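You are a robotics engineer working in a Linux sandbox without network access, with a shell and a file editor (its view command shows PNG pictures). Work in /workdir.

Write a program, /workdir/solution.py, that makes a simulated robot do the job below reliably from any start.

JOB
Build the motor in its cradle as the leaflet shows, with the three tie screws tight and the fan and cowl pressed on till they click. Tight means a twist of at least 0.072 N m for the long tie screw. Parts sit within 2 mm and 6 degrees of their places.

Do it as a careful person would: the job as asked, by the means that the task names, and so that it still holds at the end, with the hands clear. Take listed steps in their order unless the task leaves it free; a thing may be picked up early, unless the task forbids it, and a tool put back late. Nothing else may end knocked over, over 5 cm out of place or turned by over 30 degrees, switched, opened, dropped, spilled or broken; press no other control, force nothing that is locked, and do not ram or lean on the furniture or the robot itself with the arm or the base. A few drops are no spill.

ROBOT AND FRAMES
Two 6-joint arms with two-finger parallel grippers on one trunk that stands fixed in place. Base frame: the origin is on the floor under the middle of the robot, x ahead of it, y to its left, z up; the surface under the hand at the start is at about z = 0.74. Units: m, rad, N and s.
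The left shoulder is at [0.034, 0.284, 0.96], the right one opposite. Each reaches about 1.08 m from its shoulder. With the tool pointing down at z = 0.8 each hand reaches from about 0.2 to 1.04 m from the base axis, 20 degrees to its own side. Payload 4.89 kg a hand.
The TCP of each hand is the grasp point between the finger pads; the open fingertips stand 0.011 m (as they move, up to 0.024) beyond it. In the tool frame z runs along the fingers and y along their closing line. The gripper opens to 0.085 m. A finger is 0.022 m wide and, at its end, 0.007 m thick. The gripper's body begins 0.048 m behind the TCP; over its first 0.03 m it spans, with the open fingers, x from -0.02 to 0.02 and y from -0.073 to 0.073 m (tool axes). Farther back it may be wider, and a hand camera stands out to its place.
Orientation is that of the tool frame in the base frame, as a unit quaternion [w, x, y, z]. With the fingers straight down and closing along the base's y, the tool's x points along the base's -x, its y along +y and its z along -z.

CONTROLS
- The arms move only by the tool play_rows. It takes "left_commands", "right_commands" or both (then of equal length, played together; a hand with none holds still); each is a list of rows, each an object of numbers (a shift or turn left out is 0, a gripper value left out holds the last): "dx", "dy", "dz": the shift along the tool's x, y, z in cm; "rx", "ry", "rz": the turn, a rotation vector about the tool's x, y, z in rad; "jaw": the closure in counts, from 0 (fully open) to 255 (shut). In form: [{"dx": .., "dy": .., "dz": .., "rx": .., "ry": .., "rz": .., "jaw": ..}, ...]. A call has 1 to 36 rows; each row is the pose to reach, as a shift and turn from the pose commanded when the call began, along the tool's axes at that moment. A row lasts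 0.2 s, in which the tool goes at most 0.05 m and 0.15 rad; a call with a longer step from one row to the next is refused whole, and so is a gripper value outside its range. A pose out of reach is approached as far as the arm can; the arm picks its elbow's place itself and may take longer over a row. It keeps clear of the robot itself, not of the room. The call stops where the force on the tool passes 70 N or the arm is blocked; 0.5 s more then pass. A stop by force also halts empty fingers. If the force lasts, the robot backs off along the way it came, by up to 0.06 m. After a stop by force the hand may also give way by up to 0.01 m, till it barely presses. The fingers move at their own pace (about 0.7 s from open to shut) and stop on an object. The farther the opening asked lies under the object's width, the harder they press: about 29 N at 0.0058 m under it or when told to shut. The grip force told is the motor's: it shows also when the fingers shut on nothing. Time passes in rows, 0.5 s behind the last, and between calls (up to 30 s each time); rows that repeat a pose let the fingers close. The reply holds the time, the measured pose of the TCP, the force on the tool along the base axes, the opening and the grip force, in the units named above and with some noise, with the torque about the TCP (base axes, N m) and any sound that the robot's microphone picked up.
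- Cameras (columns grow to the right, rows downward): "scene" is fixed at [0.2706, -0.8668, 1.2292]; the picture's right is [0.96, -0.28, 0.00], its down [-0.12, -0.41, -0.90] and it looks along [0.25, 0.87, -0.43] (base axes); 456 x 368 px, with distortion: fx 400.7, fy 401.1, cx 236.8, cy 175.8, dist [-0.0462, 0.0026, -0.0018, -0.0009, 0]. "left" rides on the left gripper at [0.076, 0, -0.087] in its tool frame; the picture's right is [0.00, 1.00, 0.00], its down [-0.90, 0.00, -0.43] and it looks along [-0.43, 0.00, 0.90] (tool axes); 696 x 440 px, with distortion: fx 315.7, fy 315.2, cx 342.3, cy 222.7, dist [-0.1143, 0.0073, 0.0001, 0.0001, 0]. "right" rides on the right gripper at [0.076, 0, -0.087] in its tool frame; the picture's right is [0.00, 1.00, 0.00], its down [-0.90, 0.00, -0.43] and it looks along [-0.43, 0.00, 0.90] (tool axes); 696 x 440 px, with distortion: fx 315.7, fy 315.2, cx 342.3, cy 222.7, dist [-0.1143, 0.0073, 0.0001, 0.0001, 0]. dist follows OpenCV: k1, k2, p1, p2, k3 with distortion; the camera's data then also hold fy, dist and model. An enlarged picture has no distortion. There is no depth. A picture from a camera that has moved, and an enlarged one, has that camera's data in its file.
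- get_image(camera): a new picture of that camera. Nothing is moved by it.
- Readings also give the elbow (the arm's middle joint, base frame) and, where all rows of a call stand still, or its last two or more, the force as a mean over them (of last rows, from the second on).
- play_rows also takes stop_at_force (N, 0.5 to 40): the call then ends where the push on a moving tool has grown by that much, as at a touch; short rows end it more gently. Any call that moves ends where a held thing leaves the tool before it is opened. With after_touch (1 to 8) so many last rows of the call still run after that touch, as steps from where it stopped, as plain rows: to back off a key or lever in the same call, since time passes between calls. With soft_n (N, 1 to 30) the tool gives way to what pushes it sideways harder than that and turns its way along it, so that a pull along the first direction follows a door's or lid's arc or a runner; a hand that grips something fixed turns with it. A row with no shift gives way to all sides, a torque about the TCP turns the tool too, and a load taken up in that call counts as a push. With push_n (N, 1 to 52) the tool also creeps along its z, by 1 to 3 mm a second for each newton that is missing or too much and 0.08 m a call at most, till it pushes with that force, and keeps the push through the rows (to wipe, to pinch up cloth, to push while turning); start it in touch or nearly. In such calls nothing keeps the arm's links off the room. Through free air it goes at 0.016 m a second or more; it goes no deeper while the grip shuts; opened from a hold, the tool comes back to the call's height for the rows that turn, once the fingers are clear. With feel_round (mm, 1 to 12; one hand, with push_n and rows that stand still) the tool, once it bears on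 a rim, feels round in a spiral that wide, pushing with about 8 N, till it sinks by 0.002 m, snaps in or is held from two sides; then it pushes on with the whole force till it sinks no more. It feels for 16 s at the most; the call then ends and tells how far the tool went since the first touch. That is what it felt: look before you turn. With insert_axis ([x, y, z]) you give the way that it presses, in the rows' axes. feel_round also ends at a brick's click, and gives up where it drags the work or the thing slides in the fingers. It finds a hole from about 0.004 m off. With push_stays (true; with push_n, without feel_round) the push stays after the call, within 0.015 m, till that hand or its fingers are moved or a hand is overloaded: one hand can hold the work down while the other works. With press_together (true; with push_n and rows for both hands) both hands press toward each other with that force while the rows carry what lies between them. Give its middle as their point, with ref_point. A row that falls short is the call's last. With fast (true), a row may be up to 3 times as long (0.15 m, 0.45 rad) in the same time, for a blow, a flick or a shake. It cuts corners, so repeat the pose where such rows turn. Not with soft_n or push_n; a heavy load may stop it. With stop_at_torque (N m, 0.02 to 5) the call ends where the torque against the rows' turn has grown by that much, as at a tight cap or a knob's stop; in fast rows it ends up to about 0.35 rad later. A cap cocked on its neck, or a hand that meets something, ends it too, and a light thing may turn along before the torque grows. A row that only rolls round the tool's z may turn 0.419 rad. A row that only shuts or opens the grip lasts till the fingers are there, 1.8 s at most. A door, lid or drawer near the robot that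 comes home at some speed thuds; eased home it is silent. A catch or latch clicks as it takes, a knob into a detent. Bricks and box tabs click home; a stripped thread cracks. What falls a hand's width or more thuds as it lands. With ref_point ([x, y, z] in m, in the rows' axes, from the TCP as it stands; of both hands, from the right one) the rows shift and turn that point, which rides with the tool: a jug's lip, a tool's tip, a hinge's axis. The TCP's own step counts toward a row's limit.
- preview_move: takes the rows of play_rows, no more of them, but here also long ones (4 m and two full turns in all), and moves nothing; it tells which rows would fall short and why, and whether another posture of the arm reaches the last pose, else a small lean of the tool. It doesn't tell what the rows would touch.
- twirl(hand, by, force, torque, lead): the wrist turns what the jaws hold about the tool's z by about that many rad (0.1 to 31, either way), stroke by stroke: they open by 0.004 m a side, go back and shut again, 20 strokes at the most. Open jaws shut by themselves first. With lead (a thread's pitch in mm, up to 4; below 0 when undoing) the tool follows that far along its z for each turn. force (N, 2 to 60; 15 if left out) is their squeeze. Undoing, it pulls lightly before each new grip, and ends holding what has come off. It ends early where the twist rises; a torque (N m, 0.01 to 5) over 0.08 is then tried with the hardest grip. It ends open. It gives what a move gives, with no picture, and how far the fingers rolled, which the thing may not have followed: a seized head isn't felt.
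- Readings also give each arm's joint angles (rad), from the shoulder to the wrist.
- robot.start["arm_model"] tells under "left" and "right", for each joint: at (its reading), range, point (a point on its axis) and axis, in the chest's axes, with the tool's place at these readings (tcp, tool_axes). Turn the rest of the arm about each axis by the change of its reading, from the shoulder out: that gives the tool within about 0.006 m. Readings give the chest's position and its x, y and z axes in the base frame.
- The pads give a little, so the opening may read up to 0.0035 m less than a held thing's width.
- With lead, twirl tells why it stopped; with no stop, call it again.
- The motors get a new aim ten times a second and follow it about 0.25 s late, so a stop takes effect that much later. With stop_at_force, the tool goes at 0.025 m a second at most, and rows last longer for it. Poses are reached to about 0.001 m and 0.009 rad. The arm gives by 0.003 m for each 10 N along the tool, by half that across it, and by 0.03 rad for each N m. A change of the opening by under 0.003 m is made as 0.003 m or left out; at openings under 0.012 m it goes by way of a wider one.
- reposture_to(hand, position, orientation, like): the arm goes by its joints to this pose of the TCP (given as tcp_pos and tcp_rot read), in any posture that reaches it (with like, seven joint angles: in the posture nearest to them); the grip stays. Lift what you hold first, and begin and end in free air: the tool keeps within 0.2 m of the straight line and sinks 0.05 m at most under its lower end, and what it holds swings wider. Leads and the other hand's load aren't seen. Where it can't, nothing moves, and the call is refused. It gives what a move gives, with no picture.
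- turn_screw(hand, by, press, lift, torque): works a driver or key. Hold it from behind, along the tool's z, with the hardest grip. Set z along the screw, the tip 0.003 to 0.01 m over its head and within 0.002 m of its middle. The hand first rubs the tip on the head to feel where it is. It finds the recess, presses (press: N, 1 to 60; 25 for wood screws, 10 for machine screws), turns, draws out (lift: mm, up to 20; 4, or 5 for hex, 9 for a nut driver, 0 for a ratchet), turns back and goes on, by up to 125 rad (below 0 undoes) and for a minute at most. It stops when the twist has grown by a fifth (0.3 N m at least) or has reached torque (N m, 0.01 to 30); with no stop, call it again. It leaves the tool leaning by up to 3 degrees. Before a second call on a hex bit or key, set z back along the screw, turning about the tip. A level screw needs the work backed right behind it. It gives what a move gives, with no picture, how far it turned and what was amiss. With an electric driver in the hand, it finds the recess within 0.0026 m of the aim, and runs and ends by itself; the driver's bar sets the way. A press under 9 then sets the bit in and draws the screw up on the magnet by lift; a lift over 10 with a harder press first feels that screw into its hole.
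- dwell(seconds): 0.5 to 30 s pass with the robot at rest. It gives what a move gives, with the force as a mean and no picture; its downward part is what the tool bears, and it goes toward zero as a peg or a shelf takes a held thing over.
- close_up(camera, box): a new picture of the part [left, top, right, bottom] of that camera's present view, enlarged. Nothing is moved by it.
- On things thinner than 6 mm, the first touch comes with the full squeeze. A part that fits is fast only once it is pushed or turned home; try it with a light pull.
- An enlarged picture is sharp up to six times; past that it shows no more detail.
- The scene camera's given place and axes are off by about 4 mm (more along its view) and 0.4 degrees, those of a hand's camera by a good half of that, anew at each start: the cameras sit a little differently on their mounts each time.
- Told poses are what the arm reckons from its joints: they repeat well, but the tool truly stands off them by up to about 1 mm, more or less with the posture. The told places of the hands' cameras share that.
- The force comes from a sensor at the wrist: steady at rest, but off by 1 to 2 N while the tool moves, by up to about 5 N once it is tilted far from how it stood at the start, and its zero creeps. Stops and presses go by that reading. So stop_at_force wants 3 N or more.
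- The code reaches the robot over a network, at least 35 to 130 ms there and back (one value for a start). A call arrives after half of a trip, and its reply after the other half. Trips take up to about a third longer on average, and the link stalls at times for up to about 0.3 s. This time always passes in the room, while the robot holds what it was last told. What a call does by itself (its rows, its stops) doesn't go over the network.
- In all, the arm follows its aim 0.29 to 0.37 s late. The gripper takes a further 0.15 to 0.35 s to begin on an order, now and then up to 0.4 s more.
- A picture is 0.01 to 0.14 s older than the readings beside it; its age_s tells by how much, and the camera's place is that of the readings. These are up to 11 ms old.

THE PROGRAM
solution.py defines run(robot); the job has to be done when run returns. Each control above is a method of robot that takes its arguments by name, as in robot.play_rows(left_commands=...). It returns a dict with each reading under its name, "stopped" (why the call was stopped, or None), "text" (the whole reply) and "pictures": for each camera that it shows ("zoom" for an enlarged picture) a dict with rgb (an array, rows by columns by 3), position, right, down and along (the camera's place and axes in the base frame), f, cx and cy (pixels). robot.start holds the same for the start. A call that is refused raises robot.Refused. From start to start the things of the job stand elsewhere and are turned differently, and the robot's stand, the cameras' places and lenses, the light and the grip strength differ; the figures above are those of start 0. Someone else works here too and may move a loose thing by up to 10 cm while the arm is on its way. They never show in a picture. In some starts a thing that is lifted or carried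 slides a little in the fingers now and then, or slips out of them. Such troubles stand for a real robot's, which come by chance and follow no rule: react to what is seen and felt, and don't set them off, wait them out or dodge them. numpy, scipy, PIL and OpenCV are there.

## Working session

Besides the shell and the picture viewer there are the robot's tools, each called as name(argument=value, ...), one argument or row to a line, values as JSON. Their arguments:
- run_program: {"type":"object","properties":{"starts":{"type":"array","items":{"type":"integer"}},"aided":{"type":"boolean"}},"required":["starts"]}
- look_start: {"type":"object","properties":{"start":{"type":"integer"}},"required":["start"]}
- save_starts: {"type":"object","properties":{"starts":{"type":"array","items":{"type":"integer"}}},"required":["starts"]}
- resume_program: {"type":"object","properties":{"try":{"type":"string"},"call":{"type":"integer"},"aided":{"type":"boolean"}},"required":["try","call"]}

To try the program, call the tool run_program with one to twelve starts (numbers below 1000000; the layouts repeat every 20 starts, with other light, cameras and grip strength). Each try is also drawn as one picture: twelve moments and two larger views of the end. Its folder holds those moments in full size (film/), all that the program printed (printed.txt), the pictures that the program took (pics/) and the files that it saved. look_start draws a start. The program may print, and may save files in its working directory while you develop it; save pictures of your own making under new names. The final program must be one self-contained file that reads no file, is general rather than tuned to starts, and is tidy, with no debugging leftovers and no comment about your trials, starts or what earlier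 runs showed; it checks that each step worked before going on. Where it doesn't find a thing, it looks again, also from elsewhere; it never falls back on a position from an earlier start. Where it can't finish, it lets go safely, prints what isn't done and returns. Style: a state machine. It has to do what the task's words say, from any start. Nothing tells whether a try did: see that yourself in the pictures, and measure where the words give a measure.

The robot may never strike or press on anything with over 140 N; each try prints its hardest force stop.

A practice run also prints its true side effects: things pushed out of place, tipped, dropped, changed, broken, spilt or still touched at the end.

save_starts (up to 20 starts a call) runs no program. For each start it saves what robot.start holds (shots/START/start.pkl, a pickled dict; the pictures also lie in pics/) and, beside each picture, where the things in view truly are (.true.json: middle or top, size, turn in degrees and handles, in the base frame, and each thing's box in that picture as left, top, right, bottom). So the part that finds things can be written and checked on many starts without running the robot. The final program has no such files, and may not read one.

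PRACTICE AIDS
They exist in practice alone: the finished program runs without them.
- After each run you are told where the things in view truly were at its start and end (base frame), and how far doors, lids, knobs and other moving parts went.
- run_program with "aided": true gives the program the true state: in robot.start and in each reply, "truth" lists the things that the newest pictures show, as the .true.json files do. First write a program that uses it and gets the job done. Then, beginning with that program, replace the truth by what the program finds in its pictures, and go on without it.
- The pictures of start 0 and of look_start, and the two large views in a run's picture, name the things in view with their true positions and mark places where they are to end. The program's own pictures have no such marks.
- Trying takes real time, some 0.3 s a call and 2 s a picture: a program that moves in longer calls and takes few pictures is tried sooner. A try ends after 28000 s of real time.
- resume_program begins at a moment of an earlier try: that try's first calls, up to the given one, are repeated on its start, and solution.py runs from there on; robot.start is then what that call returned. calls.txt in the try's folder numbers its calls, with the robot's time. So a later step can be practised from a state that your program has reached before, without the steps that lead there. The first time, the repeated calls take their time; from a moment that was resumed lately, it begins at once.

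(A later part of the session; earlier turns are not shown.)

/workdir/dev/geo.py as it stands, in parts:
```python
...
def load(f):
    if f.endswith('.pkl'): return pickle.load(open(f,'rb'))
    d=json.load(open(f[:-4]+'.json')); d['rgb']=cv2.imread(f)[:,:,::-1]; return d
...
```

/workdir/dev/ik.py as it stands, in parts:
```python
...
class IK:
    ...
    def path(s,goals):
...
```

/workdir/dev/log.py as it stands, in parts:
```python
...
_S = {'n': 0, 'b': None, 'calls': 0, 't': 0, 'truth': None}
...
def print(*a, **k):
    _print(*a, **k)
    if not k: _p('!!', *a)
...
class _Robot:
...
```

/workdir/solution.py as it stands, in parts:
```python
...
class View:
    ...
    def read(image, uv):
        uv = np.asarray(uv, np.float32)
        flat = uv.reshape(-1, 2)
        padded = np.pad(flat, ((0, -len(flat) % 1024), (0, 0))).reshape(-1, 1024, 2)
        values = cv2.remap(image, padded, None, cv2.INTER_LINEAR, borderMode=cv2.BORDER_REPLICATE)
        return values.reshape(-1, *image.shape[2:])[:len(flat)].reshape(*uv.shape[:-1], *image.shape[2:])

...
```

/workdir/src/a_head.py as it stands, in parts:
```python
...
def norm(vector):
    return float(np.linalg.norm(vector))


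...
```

```bash
cd /workdir && sed -n 300,600p src/f_task.py
```

```text
                arm.move(above)
                self.bad_yaws.append(heading(goal))
                return self.again(self.offer if self.giver else self.search, "is in the fingers' way")
            goal = goal * Pose(UP * (goal.local(arm.pose.p)[2] - 0.7 * MM))
            arm.move(goal)
        arm.settle(goal)
        arm.grip(grasp.shut)
        if not self.gripping():
            arm.grip(grasp.opening)
            arm.move(above)
            return self.again(self.offer if self.giver else self.search, "didn't come between the fingers")
        hold = arm.pose.inverse() * thing.pose
        hold = swung(hold, grasp.point, hold.R[:, 2] * [1, 0, 1])
        hold.p[1] += np.mean(arm.middles or [0]) - hold.at(grasp.point)[1]
        self.dismiss_giver()
        self.hold, self.misses, stand = hold, 0, thing.stand()
        arm.clicks = self.other(arm).clicks = 0
        self.bench.take(thing)
        arm.move(arm.aim.raised(sum(shape.height for shape, _ in stand) + 12 * MM), step=0.01)
        if grasp is self.step.side:
            return self.present
        return self.set_down if self.approach[1] else self.aim_driver if thing.shape is DRIVER else self.carry

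    def gripping(self, arm=None, grasp=None):
        arm, grasp = arm or self.arm, grasp or self.grasp
        return abs(arm.opening - grasp.width + 1.5 * MM) < 3 * MM and arm.squeeze > 2

    def clicked(self):
        return self.step.clicks and any(arm.clicks for arm in self.arms.values())

    def held(self):
        return self.arm.pose * self.hold

    def check_hold(self):
        """Measures how the part sits in the fingers, where it may have slid down.  Returns whether it shows there."""
        arm, shape, guess, from_top = self.arm, self.thing.shape, self.held(), self.grasp is self.step.top
        view = arm.look(np.vstack([shape.hull(guess), shape.hull(guess.raised(-8 * MM))]), 3 * MM)
        pivot = self.grasp.point + UP * min(18 * MM, (shape.height - self.grasp.point[2]) / 2) * from_top
        spread = slack((1, 0.6, 0.7), (0.3, 1.5, 3), arm.pose.R, -guess.R @ pivot)
        swings = [swung(guess, pivot, turn(arm.pose.R[:, 1] * angle * DEG) @ guess.R[:, 2])
                  for angle in ((-3, -1.5, 0, 1.5, 3) if shape is DRIVER else (0,))]
        slides = [Pose(pose.p + way * slide * MM, pose.R @ yawed(angle * DEG)) for pose in swings
                  for way in ([-UP] if from_top else [-UP, arm.pose.R[:, 2]]) for slide in range(-2, 19, 2)
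                  for angle in ((-4, 0, 4) if shape.period else (0,))]
        still, slid = (match(view, shape, guess, spread, reach=2.5 * MM, variants=poses, tries=4)
                       for poses in (swings, slides))
        fit = slid if slid.score > still.score + 0.05 else still
        if fit.score > shape.sure:
            self.hold = arm.pose.inverse() * fit.pose
            if from_top:
                arm.middles.append(self.hold.at(pivot)[1])
        return fit.score > shape.sure

    def lower(self, depth, force=None):
        """Goes down till the part meets more than the fingers can push without sliding on it."""
        self.arm.move(self.arm.aim.raised(-depth), step=0.0015, stop_at_force=force or max(0.38 * self.arm.squeeze, 4))
        self.arm.rest()

    def let_go(self):
        self.thing.pose, self.hold = self.held(), None
        self.arm.grip(self.grasp.opening)

    def over_free_place(self, axes):
        """Brings the part, turned to these axes, close over a free place of the table that the hand reaches upright."""
        arm, shape = self.arm, self.thing.shape
        hull = shape.hull(Pose(R=axes))
        middle, room = hull.mean(0), np.ptp(hull[:, :2], axis=0).max() / 2 + 25 * MM
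        for place in self.bench.free_places(self.held().p, room)[:40]:
            foot = np.array([*place, arm.table])
            if arm.reaches(tool(foot + UP * 0.2), tool(foot + [-25 * MM, 0, 20 * MM])):
                shift = [-middle[0], -middle[1], 20 * MM - hull[:, 2].min()]
                return self.travel(Pose(foot + shift, axes) * self.hold.inverse())
        raise Trouble(f"there is no place to put the {shape.name} down")

    def set_down(self):
        """Stands the part on the table, to take it anew."""
        arm, thing = self.arm, self.thing
        if self.over_free_place(yawed(self.held().yaw)):
            self.lower(28 * MM)
        if not self.gripping():
            return self.lost()
        if self.held().p[2] > arm.table + 18 * MM:
            return self.again(self.set_down, "doesn't come down on the table")
        self.let_go()
        thing.pose, thing.astray = Pose(thing.pose.p, yawed(thing.pose.yaw)), False
        self.bench.loose.insert(0, thing)
        arm.move(arm.aim.raised(thing.shape.height + 15 * MM - self.grasp.point[2]))
        return self.choose

    # ------------------------------------------- handing a fallen part over

    def present(self):
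        """Turns the hand till the part that lay is upright, where the other hand can take it from above."""
        arm, axis = self.arm, self.hold.R[:, 2]
        pitch = -abs(np.arctan2(-axis[0], -axis[2]))
        place = arm.mirrored(HANDOVER).p + UP * 0.27 * max(-np.cos(pitch), 0)
        yaw = HANDOVER_YAW * arm.sign
        arrived = self.travel(tool(place, yaw)) and arm.move(tool(place, yaw, pitch))
        if not self.gripping():
            return self.lost()
        if not arrived:
            return self.again(self.present, "didn't get to the other hand")
        self.check_hold()
        self.thing.pose, self.hold = self.held(), None
        self.giver, self.arm = arm, self.other(arm)
        return self.offer

    def offer(self):
        """Plans the other hand's grip, with its fingers across the giver's."""
        self.giver.rest()
        if not self.gripping(self.giver, self.step.side):
            return self.lost()
        self.grasp, self.approach = self.step.top, ((HANDOVER_YAW - np.pi / 2) * self.giver.sign, 0)
        return self.locate

    def dismiss_giver(self):
        """The hand that held the part out lets go, draws back and parks."""
        if self.giver:
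            giver, self.giver = self.giver, None
            giver.grip(self.step.side.opening)
            giver.move(giver.aim * Pose(-UP * 0.07), step=0.02)
            giver.move(giver.aim * Pose(-UP * 0.05), tool(giver.mirrored(PARK).p, heading(giver.aim)), giver.mirrored(PARK))

    # --------------------------------------------------------- setting a part

    def place(self):
        """The pose that the part is to have, but for a yaw that it may differ by."""
        step, base = self.step, self.bench.topmost(self.step.base)
        mouth = min(self.arm.table + step.seat + step.lead - base.pose.p[2], base.shape.height)
        keyed = self.bench.topmost({SHIELD: FLANGE, DRIVER: HOLDER}.get(step.shape, CRADLE))
        return Pose([*base.pose.at(step.spot + UP * mouth)[:2], self.arm.table + step.seat], yawed(keyed.pose.yaw))

    def in_place(self, short):
        """Whether the part is at its place, or at most that far over it."""
        shape, pose, place = self.step.shape, self.thing.pose, self.place()
        off = pose.at(shape.middle) - place.at(shape.middle)
        turned = abs(wrap(pose.yaw - place.yaw, shape.period)) if shape.period and shape is not DRIVER else 0
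        return norm(off[:2]) < 2.5 * MM + shape.height / 40 and -3 * MM < off[2] < short and max(pose.tilt, turned) < 6 * DEG

    def hand_for(self, height, hold=None):
        """The hand's pose that holds the part upright over its place, that high over its seat."""
        shape, place, hold = self.step.shape, self.place(), hold or self.hold
        yaw = -heading(hold.inverse())
        if shape.period:
            yaw = yaw if self.thing.astray else self.thing.pose.yaw
            yaw += wrap(place.yaw - yaw, shape.period)
        return Pose(place.p + UP * height, yawed(yaw)) * hold.inverse()

    def carry(self):
        """Brings the part over its place and measures how it sits in the fingers."""
        step = self.step
        arrived = self.travel(self.hand_for(step.lead + 20 * MM))
        if not self.gripping():
            return self.lost()
        if not arrived:
            return self.again(self.carry, "didn't get to its place")
        if step.shape is not SCREW:
            self.check_hold()
        if self.misses or step.shape is DRIVER:
            self.measure(self.bench.topmost(step.base), (1, 1, 0.3), 3 * MM, (0.2, 0.2, 1))
        return self.insert

    def insert(self):
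        """Lowers the part by feel.  After a miss it tries again, farther and farther round the aim."""
        arm, step = self.arm, self.step
        aside = yawed(2.4 * self.misses)[:, 0] * 0.8 * MM * np.sqrt(self.misses)
        start = self.hand_for(step.lead + 12 * MM).moved(aside)
        arm.move(start, step=0.01)
        arm.settle(start, self.hold.p, (0.35 if step.shape is SCREW else 0.6) * MM)
        self.lower(step.lead + 12 * MM - step.drop, 4 if step.shape is SCREW else None)
        if not self.gripping():
            return self.lost()
        if self.held().p[2] - self.place().p[2] > step.short and not self.clicked():
            arm.move(start, step=0.01)
            self.misses += 1
            return self.again(self.set_down if self.misses == 4 and not step.shape.stand else self.carry, "doesn't go in")
        self.let_go()
        return self.settle_in

    def settle_in(self):
        """Notes the part as part of the motor, or the driver as back in its holder."""
        thing = self.thing
        self.bench.forget(thing)
        (self.bench.loose if thing.shape is DRIVER else self.bench.built).append(thing)
        thing.astray = False
        return self.press if self.step.press else self.check

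    def press(self):
        """Pushes the part home with the fingertips, and feels how high it sits then."""
        arm, step, thing = self.arm, self.step, self.thing
        opening, force = step.press[0] * MM, step.press[1]
        start = fingertips(thing.pose.at(UP * (thing.shape.height + 6 * MM)), opening, heading(arm.aim))
        if norm((arm.aim.p - start.p)[:2]) > 5 * MM:
            self.travel(start.raised(15 * MM))
        arm.move(start.raised(max(arm.aim.p[2] - start.p[2], 0)))
        arm.grip(opening)
        for harder in (1, 1.5):
            arm.move(start)
            arm.move(start.raised(self.place().p[2] - thing.pose.p[2] - 10 * MM - harder * force * 0.3 * MM),
                     step=0.001, stop_at_force=harder * force)
            arm.rest()
            high = arm.pose.p[2] - fingertip_reach(arm.opening) - thing.shape.height - self.place().p[2]
            if step.clicks and not self.clicked():
                home = harder > 1 and high < 0.8 * MM
            else:
                home = high < 1.8 * MM
            if home and high > -3 * MM:
                return self.check
        return self.again(self.search, "doesn't sit home")

    def check(self):
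        """Draws the hand back and looks whether the part sits at its place."""
        arm, step, thing = self.arm, self.step, self.thing
        thing.pose.p[2] = arm.table + step.seat
        clear = fingertips(thing.pose.at(UP * (max(thing.shape.height, 30 * MM) + 25 * MM)), 0, heading(arm.aim))
        arm.move(arm.aim.raised(max(clear.p[2] - arm.aim.p[2], 0)))
        self.travel(clear, 0.07)
        if step.shape is not SCREW and not (self.measure(thing, (2, 2, 1), 6 * MM, sure=0.75) and self.in_place(4 * MM)):
            return self.again(self.search, "doesn't show at its place")
        if step.shape is not DRIVER or not self.slack_screws:
            self.todo.pop(0)
            self.setbacks, self.bad_yaws = 0, []
        return self.choose

    # ------------------------------------------------------------ the screws

    def over_screw(self, height):
        """The upright hand's pose with the driver's tip that high over the top of a loose screw."""
        step = self.slack_screws[0]
        head = self.bench.topmost(SHIELD).pose.at(step.spot + UP * 26 * MM)
        head[2] = self.arm.table + step.seat + SCREW.height + height
        return tool(head - DOWN @ self.hold.p)

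    def aim_driver(self):
        """Holds the driver over the next screw and measures its tip; one that sits askew goes back to be taken anew."""
        arm = self.arm
        if not self.slack_screws:
            return self.carry
        arrived = self.travel(self.over_screw(24 * MM))
        if not self.gripping():
            return self.lost()
        if not arrived:
            return self.again(self.aim_driver, "didn't get to the screw")
        if not self.check_hold():
            return self.again(self.carry, "doesn't show in the fingers")
        slid = self.hold.p[2] - self.grasp.point[2] - fingertip_reach(arm.opening)
        askew = norm(self.hold.p[:2]) > 7 * MM or slid > 12 * MM
        return self.again(self.carry, "sits askew in the fingers") if askew else self.tighten

    def tighten(self):
        """Turns a screw till the twist rises.  A screw counts as tight once it takes the twist without turning."""
        arm, start = self.arm, self.over_screw(12 * MM)
        arm.move(start.raised(arm.aim.p[2] - start.p[2]), start, step=0.015)
        arm.settle(start, self.hold.p)
        arm.move(arm.aim.raised(-27 * MM), step=0.001, stop_at_force=4)
        touched = arm.stopped and self.over_screw(0).p[2] - arm.pose.p[2] < 11 * MM
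        arm.move(arm.aim.raised(6 * MM))
        turned = 0
        for _ in range(5 if touched and self.gripping() else 0):
            turned += arm.turn_screw(by=60, press=10, lift=4, torque=TWIST)
            if arm.stopped:
                break
        sunk = self.over_screw(0).p[2] - arm.pose.p[2]
        twisted = "twist has grown" in (arm.stopped or "")
        arm.move(arm.aim.raised(sunk + 15 * MM), step=0.005)
        screw = self.slack_screws.pop(0)
        if turned > 1.5:
            self.slack_screws += [other for other in SCREW_STEPS if other not in [screw, *self.slack_screws]]
        if turned > 1.5 or not (twisted and RUN_DOWN < sunk < 3 * RUN_DOWN):
            self.slack_screws.append(screw)
        return self.aim_driver if turned > 1.5 or screw not in self.slack_screws else self.again(self.aim_driver, "didn't get the screw tight")

    # -------------------------------------------------------------- the ends

    def finish(self):
        self.travel(self.arm.mirrored(PARK))
        print("The motor is built.")

    def give_up(self, trouble):
        print(f"Stopped: {trouble}. Not done: " + ", ".join(step.shape.name for step in self.todo))


def run(robot):
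    Builder(robot).run()
```

```bash
cd /workdir && cat dev/log.py dev/cfg_zoo.py dev/cfg.py dev/build.sh dev/sl.py dev/lg.sh; ls; ls runs 2>/dev/null | tail -5
```

```text
# ===== development logging (not part of the final file)
import pickle as _pk, os as _os, time as _time, traceback as _tb, re as _re
np.set_printoptions(precision=2, suppress=True, linewidth=200)
_S = {'n': 0, 'b': None, 'calls': 0, 't': 0, 'truth': None}
_LOG = open('log.txt', 'w')
def _p(*a):
    print(*a, file=_LOG); _LOG.flush()
_print = print
def print(*a, **k):
    _print(*a, **k)
    if not k: _p('!!', *a)
def _f(p):
    return '(%.1f %.1f %.1f)' % tuple((np.asarray(p) - [0, 0, 0.74]) * 1000)
def _tv(pose):
    return '(%.1f %.1f)' % (pose.R[0, 2] / DEG, pose.R[1, 2] / DEG)
_KNOWN = {}
def _truth(things):
    things = things['things'] if isinstance(things, dict) else things
    for t in things:
        name = t['name'].split()[-1]; c = np.array(t['centre']); old = _KNOWN.setdefault(name, [])
        if any(norm(c - o[0]) < 0.0016 and abs(t.get('tilt', 0) - o[1]) < 2 and abs(wrap(t['yaw'] - o[2], 360)) < 3 for o in old): continue
        many = {'bearing': 2, 'screw': 3}.get(name, 1)
        if len(old) >= many and _S['calls'] > 2: _p('     truth', name, '(%.0f %.0f %.0f)' % tuple((c - [0, 0, .74]) * 1000), 'yaw', t['yaw'], 'tilt', t.get('tilt'))
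        old.append((c, t.get('tilt', 0), t['yaw']))
        if many == 1: del old[:-1]
class _Robot:
    def __init__(s, r): s.r = r; s.start = r.start; s.Refused = r.Refused
    def __getattr__(s, name):
        def call(**k):
            _S['calls'] += 1
            try: rep = getattr(s.r, name)(**k)
            except s.r.Refused as e:
                _p('  #%d %s REFUSED %s' % (_S['calls'], name, e)); raise
            _S['t'] = rep.get('time_s', _S['t'])
            if rep.get('truth'): _truth(rep['truth']); _S['truth'] = rep['truth']
            if name in ('close_up', 'get_image', 'preview_move'):
                if name == 'preview_move': _p('  preview', rep['text'][:300])
                return rep
            side = k.get('hand') or ('left' if 'left_commands' in k else 'right' if 'right_commands' in k else _S['b'].arm.side)
            rows = k.get(side + '_commands', [])
            opt = {a: b for a, b in k.items() if 'commands' not in a and a != 'hand'}
            w, x, y, z = rep[side + '_tcp_rot']; P = Pose(rep[side + '_tcp_pos'], Rotation.from_quat([x, y, z, w]).as_matrix())
            extra = [l for l in rep['text'].split('\n') if not _re.match(r'(time_s|left_|right_|chest|truth|left joints|right joints)', l) and l.strip()]
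            _p('  #%d t%.0f %s %s n%d %s -> %s h%.1f lean%s F%s M%s w%.1f g%.0f %s' % (_S['calls'], _S['t'], side[0], name, len(rows), opt or '', _f(P.p), heading(P) / DEG, _tv(P),
               rep[side + '_wrist_force'], rep[side + '_moment'], rep[side + '_gripper_width'] * 1000, rep[side + '_finger_force'], ' | '.join(extra)[:600]))
            return rep
        return call
def _draw(view, shape, fit, guess, blockers, tag):
    im = np.clip(view.image, 0, 255).astype(np.uint8)[:, :, ::-1].copy()
    for u, v in Outline(view, shape, fit.pose, blockers, spacing=7).uv: cv2.circle(im, (int(round(u)), int(round(v))), 1, (0, 0, 255), -1)
    _S['n'] += 1; name = 'm%03d_%s_%s.jpg' % (_S['n'], tag, shape.name.split()[-1])
    cv2.putText(im, '%.2f' % fit.score, (3, 32), 0, 0.6, (255, 0, 0), 2); cv2.imwrite(name, im); return name
_match = match
def match(view, shape, guess, spread, blockers=(), *a, **k):
    fit = _match(view, shape, guess, spread, blockers, *a, **k)
    import sys
    who = sys._getframe(1).f_code.co_name
    if who == 'check_hold': _S['holds'] = _S.get('holds', 0) + 1
    if who not in ('sightings', 'calibrated', 'hunt'):
        name = _draw(view, shape, fit, guess, blockers, _S.get('state', ''))
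        _pk.dump(dict(call=view.call, camera=(view.camera.p, view.camera.R), shape=shape.name, guess=(guess.p, guess.R), fit=(fit.pose.p, fit.pose.R), spread=spread, tint=view.tint,
                      tool=view.tool, opening=view.opening, blockers=[(s.name, p.p, p.R) for s, p in [*blockers, *view.blockers[1:]]], who=who, pic=view.pic), open(name[:-4] + '.pkl', 'wb'))
        _p('   fit %s %s score %.2f at %s yaw %.1f tilt %s moved %s dyaw %.1f' % (name[:4], shape.name, fit.score, _f(fit.pose.p), fit.pose.yaw / DEG, _tv(fit.pose), (fit.pose.p - guess.p) * 1000, wrap(fit.pose.yaw - guess.yaw) / DEG), who)
    return fit
_picture = Arm.picture
def _pic(self, box):
    v = _picture(self, box); v.call = _S['calls']; v.tool = (self.pose.p, self.pose.R); v.opening = self.opening; return v
Arm.picture = _pic
_vinit = View.__init__
def _vi(self, picture, *a):
    _vinit(self, picture, *a); self.pic = dict(picture); self.pic['rgb'] = cv2.imencode('.jpg', np.ascontiguousarray(picture['rgb']), [1, 97])[1]
View.__init__ = _vi
def _wrap(name):
    f = getattr(Builder, name)
    def g(self, *a, **k):
        _S['state'] = name
        _p('== %s %s  (call %d, t %.0f)' % (name, self.todo[0].shape.name if self.todo else '', _S['calls'], _S['t']))
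        if name in ('choose', 'aim_driver', 'search', 'present', 'carry'): _save(self, name)
        if STOP(self, name): return None
        r = f(self, *a, **k)
        if name == 'survey': _p('   ', [(t.shape.name, _f(t.pose.p), round(t.worth, 2)) for t in self.bench.loose])
        if name == 'calibrate': _p('   ', [(s, a.mount.p * 1000, turn_vector(a.mount.R) * 1000, a.table) for s, a in self.arms.items()])
        if self.hold: _p('    hold', self.hold.p * 1000, _tv(self.hold))
        return r
    g.__name__ = name; setattr(Builder, name, g)
_NAMES = {id(v): k for k, v in globals().items() if isinstance(v, Shape)}
START = int((_re.findall(r'start(\d+)', _os.getcwd()) or [-1])[-1])
View.__getstate__ = lambda s: dict(pic=s.pic, camera=s.camera, tint=s.tint, opening=s.opening, tool=s.tool)
def _vset(s, d):
    pic = dict(d['pic']); pic['rgb'] = cv2.imdecode(pic['rgb'], 1); s.__init__(pic, None, d['tint']); s.camera = d['camera']; s.opening = d['opening']; s.tool = d['tool']; s.blockers = [(fingers(s.opening), Pose(*s.tool))]
View.__setstate__ = _vset
class _P(_pk.Pickler):
    def persistent_id(s, o):
        if isinstance(o, Shape) and id(o) in _NAMES: return ('shape', _NAMES[id(o)])
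        if isinstance(o, Step): return ('step', STEPS.index(o))
        if isinstance(o, _Robot): return ('robot', 0)
        if isinstance(o, Grasp): return ('grasp', [g for s in STEPS for g in (s.top, s.side)].index(o))
        if isinstance(o, type) and o.__name__ in globals() and globals()[o.__name__] is o and o is not Rotation: return ('class', o.__name__)
class _U(_pk.Unpickler):
    def persistent_load(s, i): return {'shape': globals().get, 'class': globals().get, 'step': STEPS.__getitem__, 'grasp': [g for s in STEPS for g in (s.top, s.side)].__getitem__, 'robot': lambda _: _S['robot']}[i[0]](i[1])
def _save(b, name):
    _P(open('s%03d_%s.pkl' % (_S['calls'], name), 'wb')).dump({k: v for k, v in b.__dict__.items() if k != 'survey'})
for _n in ('survey calibrate choose sight locate grip carry insert press check finish tighten aim_driver set_down give_up search present offer').split():
    if hasattr(Builder, _n): _wrap(_n)
def run(robot):
    robot = _S['robot'] = _Robot(robot)
    if robot.start.get('truth'): _truth(robot.start['truth'])
    try:
        if RESUME:
            b = Builder.__new__(Builder); b.__dict__ = _U(open(RESUME, 'rb')).load(); _S['b'] = b
            name = _os.path.basename(RESUME)[:-4]; _S['calls'] = int(name[1:].split('_')[0])
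            first = getattr(b, name.split('_', 1)[1])
            if 'HOOK' in globals(): first = HOOK(b) or first
            b.survey = first
        else:
            b = _S['b'] = Builder(robot)
            if 'SETUP' in globals(): SETUP(b)
        b.run()
    except Exception:
        _p(_tb.format_exc()); print(_tb.format_exc()[-600:])
    print('calls', _S['calls'], 't', _S['t'], 'todo', [s.shape.name for s in b.todo])
RESUME = None
def STOP(b, name): return b.setbacks > 5
ZOO = {1001: 1, 1002: 2, 1003: 3, 1004: 4, 1005: 5, 1006: 6, 1007: 6}
def _raw(v): return dict(pic=v.pic, camera=(v.camera.p, v.camera.R), tint=v.tint, tool=v.tool, opening=v.opening)
def drop_move(b, goal, share):
    """travels to the goal and opens the fingers after that share of the rows"""
    arm = b.arm; rec = []
    play = arm.play; arm.play = lambda poses, *a, **k: rec.extend(poses) or False
    b.travel(goal); del arm.play
    rows = arm.commands(rec[:36]); rr = rows[arm.side + '_commands']
    for r in rr[max(0, int(round(share * (len(rr) - 1))) - 2):]: r['jaw'] = round(jaw_count(min(b.grasp.width + 0.016, 0.085)))
    arm.take(b.robot.play_rows(**rows)); arm.aim = arm.pose if arm.stopped else rec[:36][-1]
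def SETUP(b):
    _p('START', START, _os.getcwd())
    if START not in ZOO: return
    rng = np.random.default_rng(START); first = ZOO[START]; carry0, aim0 = b.carry, b.aim_driver
    def zoo():
        k = STEPS.index(b.step)
        if k < first: return carry0()
        base = b.step.base; shape = b.step.shape
        goal = b.arm.aim; head = np.array([*b.bench.topmost(CRADLE).pose.p[:2], b.arm.table + (b.step.seat + b.step.lead if shape is not DRIVER else 0.125) + 0.02])
        if b.step.spot.any(): head += b.step.spot
        goal = tool(head - DOWN @ b.hold.p)
        share = rng.uniform(0.72, 0.95) if k == first else rng.uniform(0.35, 1.0)
        drop_move(b, goal, share); b.hold = None; b.arm.rest(2.0)
        arm, pose, before = b.before; b.arm.move(b.arm.aim.raised(0.06)); b.travel(pose, 0.085); wide = arm.overview()
        rec = dict(shape=shape.name, before=_raw(before), after=_raw(wide), table=arm.table, share=share, views=[], solids=[(s.name, p.p, p.R) for s, p in b.bench.solids()])
        def where():
            th = _S['truth']; th = th['things'] if isinstance(th, dict) else th
            c = [t for t in th if t['name'].split()[-1] == shape.name.split()[-1] and not any(o.shape is shape and norm(o.pose.at(shape.middle) - t['centre']) < 0.008 for o in b.bench.loose + b.bench.built + gone)]
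            return c[0] if c else None
        t = where()
        if t is None:
            b.travel(arm.mirrored(LOOKOUTS[0])); rec['lookout'] = _raw(arm.overview()); t = where()
        _p('ZOO', shape.name, round(share, 2), t and (_f(t['centre']), t['yaw'], t['tilt']))
        if t:
            rec['truth'] = t; c = np.array(t['centre']); r = max(shape.height / 2, shape.radius) * 1.15 + 0.012
            gone.append(Thing(shape, Pose(c - shape.middle)))
            box = c + r * np.array([[1, 0, 0], [-1, 0, 0], [0, 1, 0], [0, -1, 0]])
            rec['views'].append(_raw(arm.look(box)))
            if c[2] > 0.735 and abs(c[1]) < 0.55 and 0.25 < c[0] < 0.66:
                for yaw, slant in ((0, 15), (70 * np.sign(-arm.sign), 30)):
                    pose = arm.viewpoint(c, 0.2 + max(0, 0.86 - c[2]) + (0.08 if c[1] < -0.17 else 0), yaw * DEG, slant * DEG)
                    if b.travel(pose): rec['views'].append(_raw(arm.look(box)))
        _pk.dump(rec, open('zoo%02d.pkl' % k, 'wb'))
        b.todo.pop(0); b.setbacks = 0
        return b.choose
    gone = []
    b.carry = b.aim_driver = zoo
    sight0 = b.bench.topmost
    def topmost(shape):
        try: return sight0(shape)
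        except IndexError: return Thing(shape, sight0(CRADLE).pose.raised([s for s in STEPS if s.shape is shape][0].seat))
    b.bench.topmost = topmost
    globals()['_save'] = lambda *a: None
    def search():
        b.hold = None; b.arm.move(b.arm.aim.raised(0.08)); b.bench.forget(b.thing); b.todo.pop(0); b.setbacks = 0; return b.choose
    b.search = search
RESUME = None
def STOP(b, name): return b.setbacks>3
#!/bin/bash
# usage: build.sh [extra files]  -> solution.py
cd /workdir; cat src/[a-z]_*.py "$@" > solution.py
#!/usr/bin/env python3
"""short log: sl.py RUN [from] [to] : states, fits, truth, stops, messages"""
import sys,re,glob
run=glob.glob('/workdir/runs/'+sys.argv[1])[0]; a=sys.argv[2] if len(sys.argv)>2 else '=='; b=sys.argv[3] if len(sys.argv)>3 else None
on=False; out=[]; truth=[]
for l in open(run+'/log.txt'):
    l=l.rstrip()
    if not on and re.search(a,l): on=True
    elif on and b and re.search(b,l): break
    if not on or 'preview' in l or l.startswith('    hold') or l.startswith('    [('): continue
    if l.startswith('=='): m=re.match(r'== (\w+) (.*?) *\(call (\d+)',l); out.append('\n' * (m[1] in('choose','aim_driver'))+'[%s%s %s]'%(m[1],' '+m[2] if m[1]=='choose' else '',m[3])); continue
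    m=re.match(r'\s+fit (m\d+) (.*) score (\S+) at (\(.*?\)) yaw (\S+) tilt (\(.*?\)) moved \[(.*?)\] dyaw (\S+)',l)
    if m:
        d=[float(x) for x in m[7].split()]; out.append('%s %s %s%s'%(m[1],m[2].split()[-1],m[3][1:],' d(%.1f %.1f %.1f)'%tuple(d) if max(map(abs,d))>1.2 else '')); continue
    if 'truth' in l: truth.append(l.strip()[6:].replace('.0','').replace('yaw ','y').replace('tilt ','t')); continue
    m=re.match(r'\s+#(\d+) t\d+ (\w) (\w+) n\d+ (.*?) -> (\(.*?\)) h(\S+) lean(\(.*?\)) F(\[.*?\]) M.*? w(\S+) g(\d+) ?(.*)',l)
    if m:
        t=m[11]; t=re.sub(r'stopped in row (\d+) .*?: the force on the tool changed.*',r'STOP',t); t=re.sub(r'stopped in row \d+ .*?: (.{0,30}).*',r'\1',t)
        if t or m[3]=='turn_screw': out.append('#%s %s w%s %s%s'%(m[1],m[5],m[9],t,' T:'+truth[-1] if truth else ''))
        truth=[]; continue
    out.append(l.strip())
print(' '.join(out).replace(' \n','\n'))
#!/bin/bash
# lg.sh RUN [from-pattern]: the log without plain free-air rows
sed -n "/${2:-==}/,\$p" /workdir/runs/$1/log.txt | grep -v "^  #[0-9]* t[0-9]* . play_rows n[0-9]*  -> .*g0 $" | sed -e 's/stopped in row \([0-9]*\) ([a-z]* hand): the force on the tool changed by as much as was asked; the commanded pose now lies on the row.s line, as far along as the tool got/STOP\1/' -e 's/ M\[[^]]*\]//' -e 's/play_rows //' -e "s/{'stop_at_force': \([0-9]*\)}/sf\1/" | cut -c1-${3:-420}
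dev
pics
runs
shots
solution.py
src
start0
v
032_start10
032_start2
032_start3
032_start7
033_start0
```

```bash
cd /workdir && grep -rh "File \"" runs/*/printed.txt runs/*/log.txt 2>/dev/null | sort | uniq -c | sort -rn | head -5; ls runs/033_start0 | head -30; python3 - <<'E'
import pickle
s=pickle.load(open('shots/3/start.pkl','rb'))
print(s.keys()); print(s['text'][:1500])
E
```

```text
     12   File "solution.py", line 811, in run
      7   File "solution.py", line 1122, in run
      6   File "solution.py", line 1092, in g
      4   File "solution.py", line 817, in run
      3   File "solution.py", line 1131, in run
calls.txt
film
film.png
pics
printed.txt
solution.py
dict_keys(['stopped', 'text', 'time_s', 'left_tcp_pos', 'left_tcp_rot', 'left_wrist_force', 'left_moment', 'left_gripper_width', 'left_finger_force', 'left_joint angles', 'left_elbow', 'right_tcp_pos', 'right_tcp_rot', 'right_wrist_force', 'right_moment', 'right_gripper_width', 'right_finger_force', 'right_joint angles', 'right_elbow', 'chest position', 'chest axes', 'pictures', 'arm_model'])
time_s: 0.0
left_tcp_pos: [0.5204, 0.2084, 1.0037]
left_tcp_rot: [0.0, 0.0, 1.0, 0.0]
left_wrist_force: [0.0, 0.0, 0.0]
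left_moment: [0.0, 0.0, 0.0]
left_gripper_width: 0.0853
left_finger_force: 0.0
left_joint angles: [0.162, 0.051, 0.0, 1.881, 1.932, 1.571, 0.162]
left_elbow: [0.0801, 0.41, 1.384]
right_tcp_pos: [0.6772, -0.3431, 1.0598]
right_tcp_rot: [0.0, 0.0, 1.0, 0.0]
right_wrist_force: [0.0, 0.0, 0.0]
right_moment: [0.0, 0.0, 0.0]
right_gripper_width: 0.0853
right_finger_force: 0.1
right_joint angles: [-0.094, 0.288, 0.0, 1.45, 1.738, 1.571, -0.094]
right_elbow: [0.181, -0.424, 1.3671]
chest position: [-0.0003, -0.0001, 0.9599]
chest axes: [[1.0, 0.0, 0.0], [0.0, 1.0, 0.0], [0.0, 0.0, 1.0]]
```

save_starts(
  starts=[1001,1002,1003,1004,1005,1006,1007],
)

```text
shots/1001: start.pkl, pics/000_scene.true.json, pics/000_right.true.json, pics/000_left.true.json
shots/1002: start.pkl, pics/000_scene.true.json, pics/000_right.true.json, pics/000_left.true.json
shots/1003: start.pkl, pics/000_scene.true.json, pics/000_right.true.json, pics/000_left.true.json
shots/1004: start.pkl, pics/000_scene.true.json, pics/000_right.true.json, pics/000_left.true.json
shots/1005: start.pkl, pics/000_scene.true.json, pics/000_right.true.json, pics/000_left.true.json
shots/1006: start.pkl, pics/000_scene.true.json, pics/000_right.true.json, pics/000_left.true.json
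shots/1007: start.pkl, pics/000_scene.true.json, pics/000_right.true.json, pics/000_left.true.json
```

```bash
cd /workdir && cat > dev/keys.py <<'E'
"""writes dev/key_table.py: which start number a start is (for the practice harness only)"""
import pickle,glob,os
t={}
for d in glob.glob('/workdir/shots/*'):
    s=pickle.load(open(d+'/start.pkl','rb'))
    t[(round(s['pictures']['left']['f'],1),round(s['pictures']['right']['f'],1),round(s['pictures']['scene']['f'],1))]=int(os.path.basename(d))
open('/workdir/dev/key_table.py','w').write('KEYS = %r\n'%t); print(len(t),len(glob.glob('/workdir/shots/*')))
E
python3 dev/keys.py
python3 - <<'E'
import re
s=open('/workdir/dev/log.py').read()
s=s.replace("START = int((_re.findall(r'start(\\d+)', _os.getcwd()) or [-1])[-1])\n","")
s=s.replace("""    robot = _S['robot'] = _Robot(robot)
""","""    robot = _S['robot'] = _Robot(robot)
    global START
    START = globals().get('KEYS', {}).get(tuple(round(robot.start['pictures'][c]['f'], 1) if c in robot.start['pictures'] else 0 for c in ('left', 'right', 'scene')), -1)
""")
open('/workdir/dev/log.py','w').write(s)
E
dev/build.sh dev/key_table.py dev/log.py dev/cfg_zoo.py; python3 -c "import solution"; grep -n "START" solution.py | head
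```

```text
22 27
1548:    global START
1549:    START = globals().get('KEYS', {}).get(tuple(round(robot.start['pictures'][c]['f'], 1) if c in robot.start['pictures'] else 0 for c in ('left', 'right', 'scene')), -1)
1578:    _p('START', START, _os.getcwd())
1579:    if START not in ZOO: return
1580:    rng = np.random.default_rng(START); first = ZOO[START]; carry0, aim0 = b.carry, b.aim_driver
```

```bash
cd /workdir && python3 - <<'E'
import pickle,glob,os
for n in [0,1,1001,2,1002,3,1003,4,1004,5,1005,6,1006,7,1007]:
    s=pickle.load(open('shots/%d/start.pkl'%n,'rb'))
    print(n,[round(s['pictures'][c]['f'],2) for c in ('left','right','scene')], s['left_tcp_pos'], s['right_tcp_pos'], s['pictures']['scene']['position'], s['pictures']['scene']['rgb'].mean().round(1))
E
```

```text
0 [315.7, 315.7, 400.7] [0.6498, 0.1705, 1.0444] [0.7119, -0.3671, 1.0] [ 0.2706 -0.8668  1.2292] 120.2
1 [315.7, 315.7, 438.5] [0.6802, 0.2929, 1.0642] [0.5813, -0.3483, 1.0316] [ 0.3135 -0.8571  1.1608] 120.8
1001 [315.7, 315.7, 490.1] [0.5386, 0.1562, 1.0977] [0.5024, -0.2487, 1.0802] [ 0.2932 -1.1881  1.2586] 93.7
2 [315.7, 315.7, 440.2] [0.6614, 0.2377, 1.0217] [0.6143, -0.2802, 1.0605] [0.2131 0.8226 1.0595] 131.6
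1002 [315.7, 315.7, 464.7] [0.6071, 0.2083, 1.0137] [0.5825, -0.177, 0.9931] [ 0.0693 -0.7792  1.2001] 126.0
3 [315.7, 315.7, 443.7] [0.5204, 0.2084, 1.0037] [0.6772, -0.3431, 1.0598] [0.2494 0.9146 1.0793] 138.6
1003 [315.7, 315.7, 490.1] [0.5995, 0.3019, 1.0841] [0.6602, -0.292, 0.9926] [-0.0214  1.1371  1.2903] 113.5
4 [315.7, 315.7, 444.9] [0.5966, 0.22, 1.0682] [0.593, -0.2767, 1.0325] [0.1666 0.8949 1.1708] 97.6
1004 [315.7, 315.7, 490.0] [0.6419, 0.2713, 1.0685] [0.6674, -0.3767, 1.0119] [0.1022 0.9331 1.2116] 137.1
5 [315.7, 315.7, 490.1] [0.5127, 0.2268, 1.079] [0.6817, -0.3334, 1.0635] [0.0842 0.9237 1.1003] 129.9
1005 [315.7, 315.7, 453.3] [0.5761, 0.2208, 1.055] [0.5794, -0.2918, 1.018] [0.0672 0.7976 1.2829] 116.0
6 [315.7, 315.7, 435.1] [0.5918, 0.1745, 1.0372] [0.5682, -0.2278, 1.0769] [-0.0066 -0.7118  1.2879] 134.7
1006 [315.7, 315.7, 414.8] [0.5334, 0.1728, 0.9979] [0.5633, -0.285, 1.0191] [0.1607 0.8271 1.2215] 127.7
7 [315.7, 315.7, 441.6] [0.6186, 0.1928, 1.0381] [0.6251, -0.2205, 1.0279] [ 0.1299 -0.8074  1.1629] 102.3
1007 [315.7, 315.7, 429.0] [0.5391, 0.1556, 0.9946] [0.6129, -0.2117, 1.0256] [ 0.1402 -0.7935  1.2151] 123.0
```

```bash
cd /workdir && cat > dev/keys.py <<'E'
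"""writes dev/key_table.py: which start number a start is (for the practice harness only)"""
import pickle,glob,os
t={}
for d in glob.glob('/workdir/shots/*'):
    s=pickle.load(open(d+'/start.pkl','rb'))
    t[int(os.path.basename(d))]=[*s['left_tcp_pos'],*s['right_tcp_pos']]
open('/workdir/dev/key_table.py','w').write('KEYS = %r\n'%t); print(len(t))
E
python3 dev/keys.py
python3 - <<'E'
import re
s=open('/workdir/dev/log.py').read()
s=re.sub(r"    START = globals.*\n","    START = ([n for n, k in globals().get('KEYS', {}).items() if norm(np.r_[robot.start['left_tcp_pos'], robot.start['right_tcp_pos']] - k) < 0.002] + [-1])[0]\n",s)
open('/workdir/dev/log.py','w').write(s)
import json
for n in (1,1001,2,1002):
    t=json.load(open('/workdir/shots/%d/pics/000_scene.true.json'%n)); t=t['things'] if isinstance(t,dict) else t
    print(n,[(x['name'].split()[-1],[round(v*1000) for v in x['centre'][:2]]) for x in t])
E
dev/build.sh dev/key_table.py dev/log.py dev/cfg_zoo.py; python3 -c "import solution"
```

```text
27
1 [('flange', [348, 99]), ('bearing', [305, 277]), ('bearing', [290, 336]), ('stator', [529, 172]), ('rotor', [495, 315]), ('shield', [393, -80]), ('seal', [365, -192]), ('screw', [525, -127]), ('screw', [525, -165]), ('screw', [525, -203]), ('fan', [378, -248]), ('cowl', [313, -338]), ('screwdriver', [518, -295]), ('leaflet', [754, 113]), ('defenders', [805, 475]), ('tape', [805, -335])]
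1001 [('flange', [348, 99]), ('bearing', [305, 277]), ('bearing', [291, 336]), ('stator', [529, 171]), ('rotor', [495, 315]), ('shield', [393, -80]), ('seal', [365, -192]), ('screw', [525, -127]), ('screw', [525, -165]), ('screw', [525, -203]), ('fan', [378, -248]), ('cowl', [313, -338]), ('screwdriver', [518, -295]), ('leaflet', [754, 113])]
2 [('flange', [403, 160]), ('bearing', [414, 286]), ('bearing', [279, 293]), ('stator', [533, 207]), ('rotor', [495, 315]), ('shield', [375, -115]), ('seal', [292, -172]), ('screw', [525, -127]), ('screw', [525, -165]), ('screw', [525, -203]), ('fan', [438, -242]), ('cowl', [393, -326]), ('screwdriver', [518, -295]), ('leaflet', [773, 46]), ('defenders', [805, 475]), ('tape', [805, -335])]
1002 [('flange', [403, 160]), ('bearing', [414, 287]), ('bearing', [278, 293]), ('stator', [533, 208]), ('rotor', [495, 315]), ('shield', [376, -115]), ('seal', [292, -171]), ('screw', [525, -127]), ('screw', [525, -165]), ('screw', [525, -203]), ('fan', [438, -242]), ('cowl', [393, -326]), ('screwdriver', [518, -295]), ('leaflet', [773, 46]), ('tape', [805, -335]), ('defenders', [805, 475])]
```

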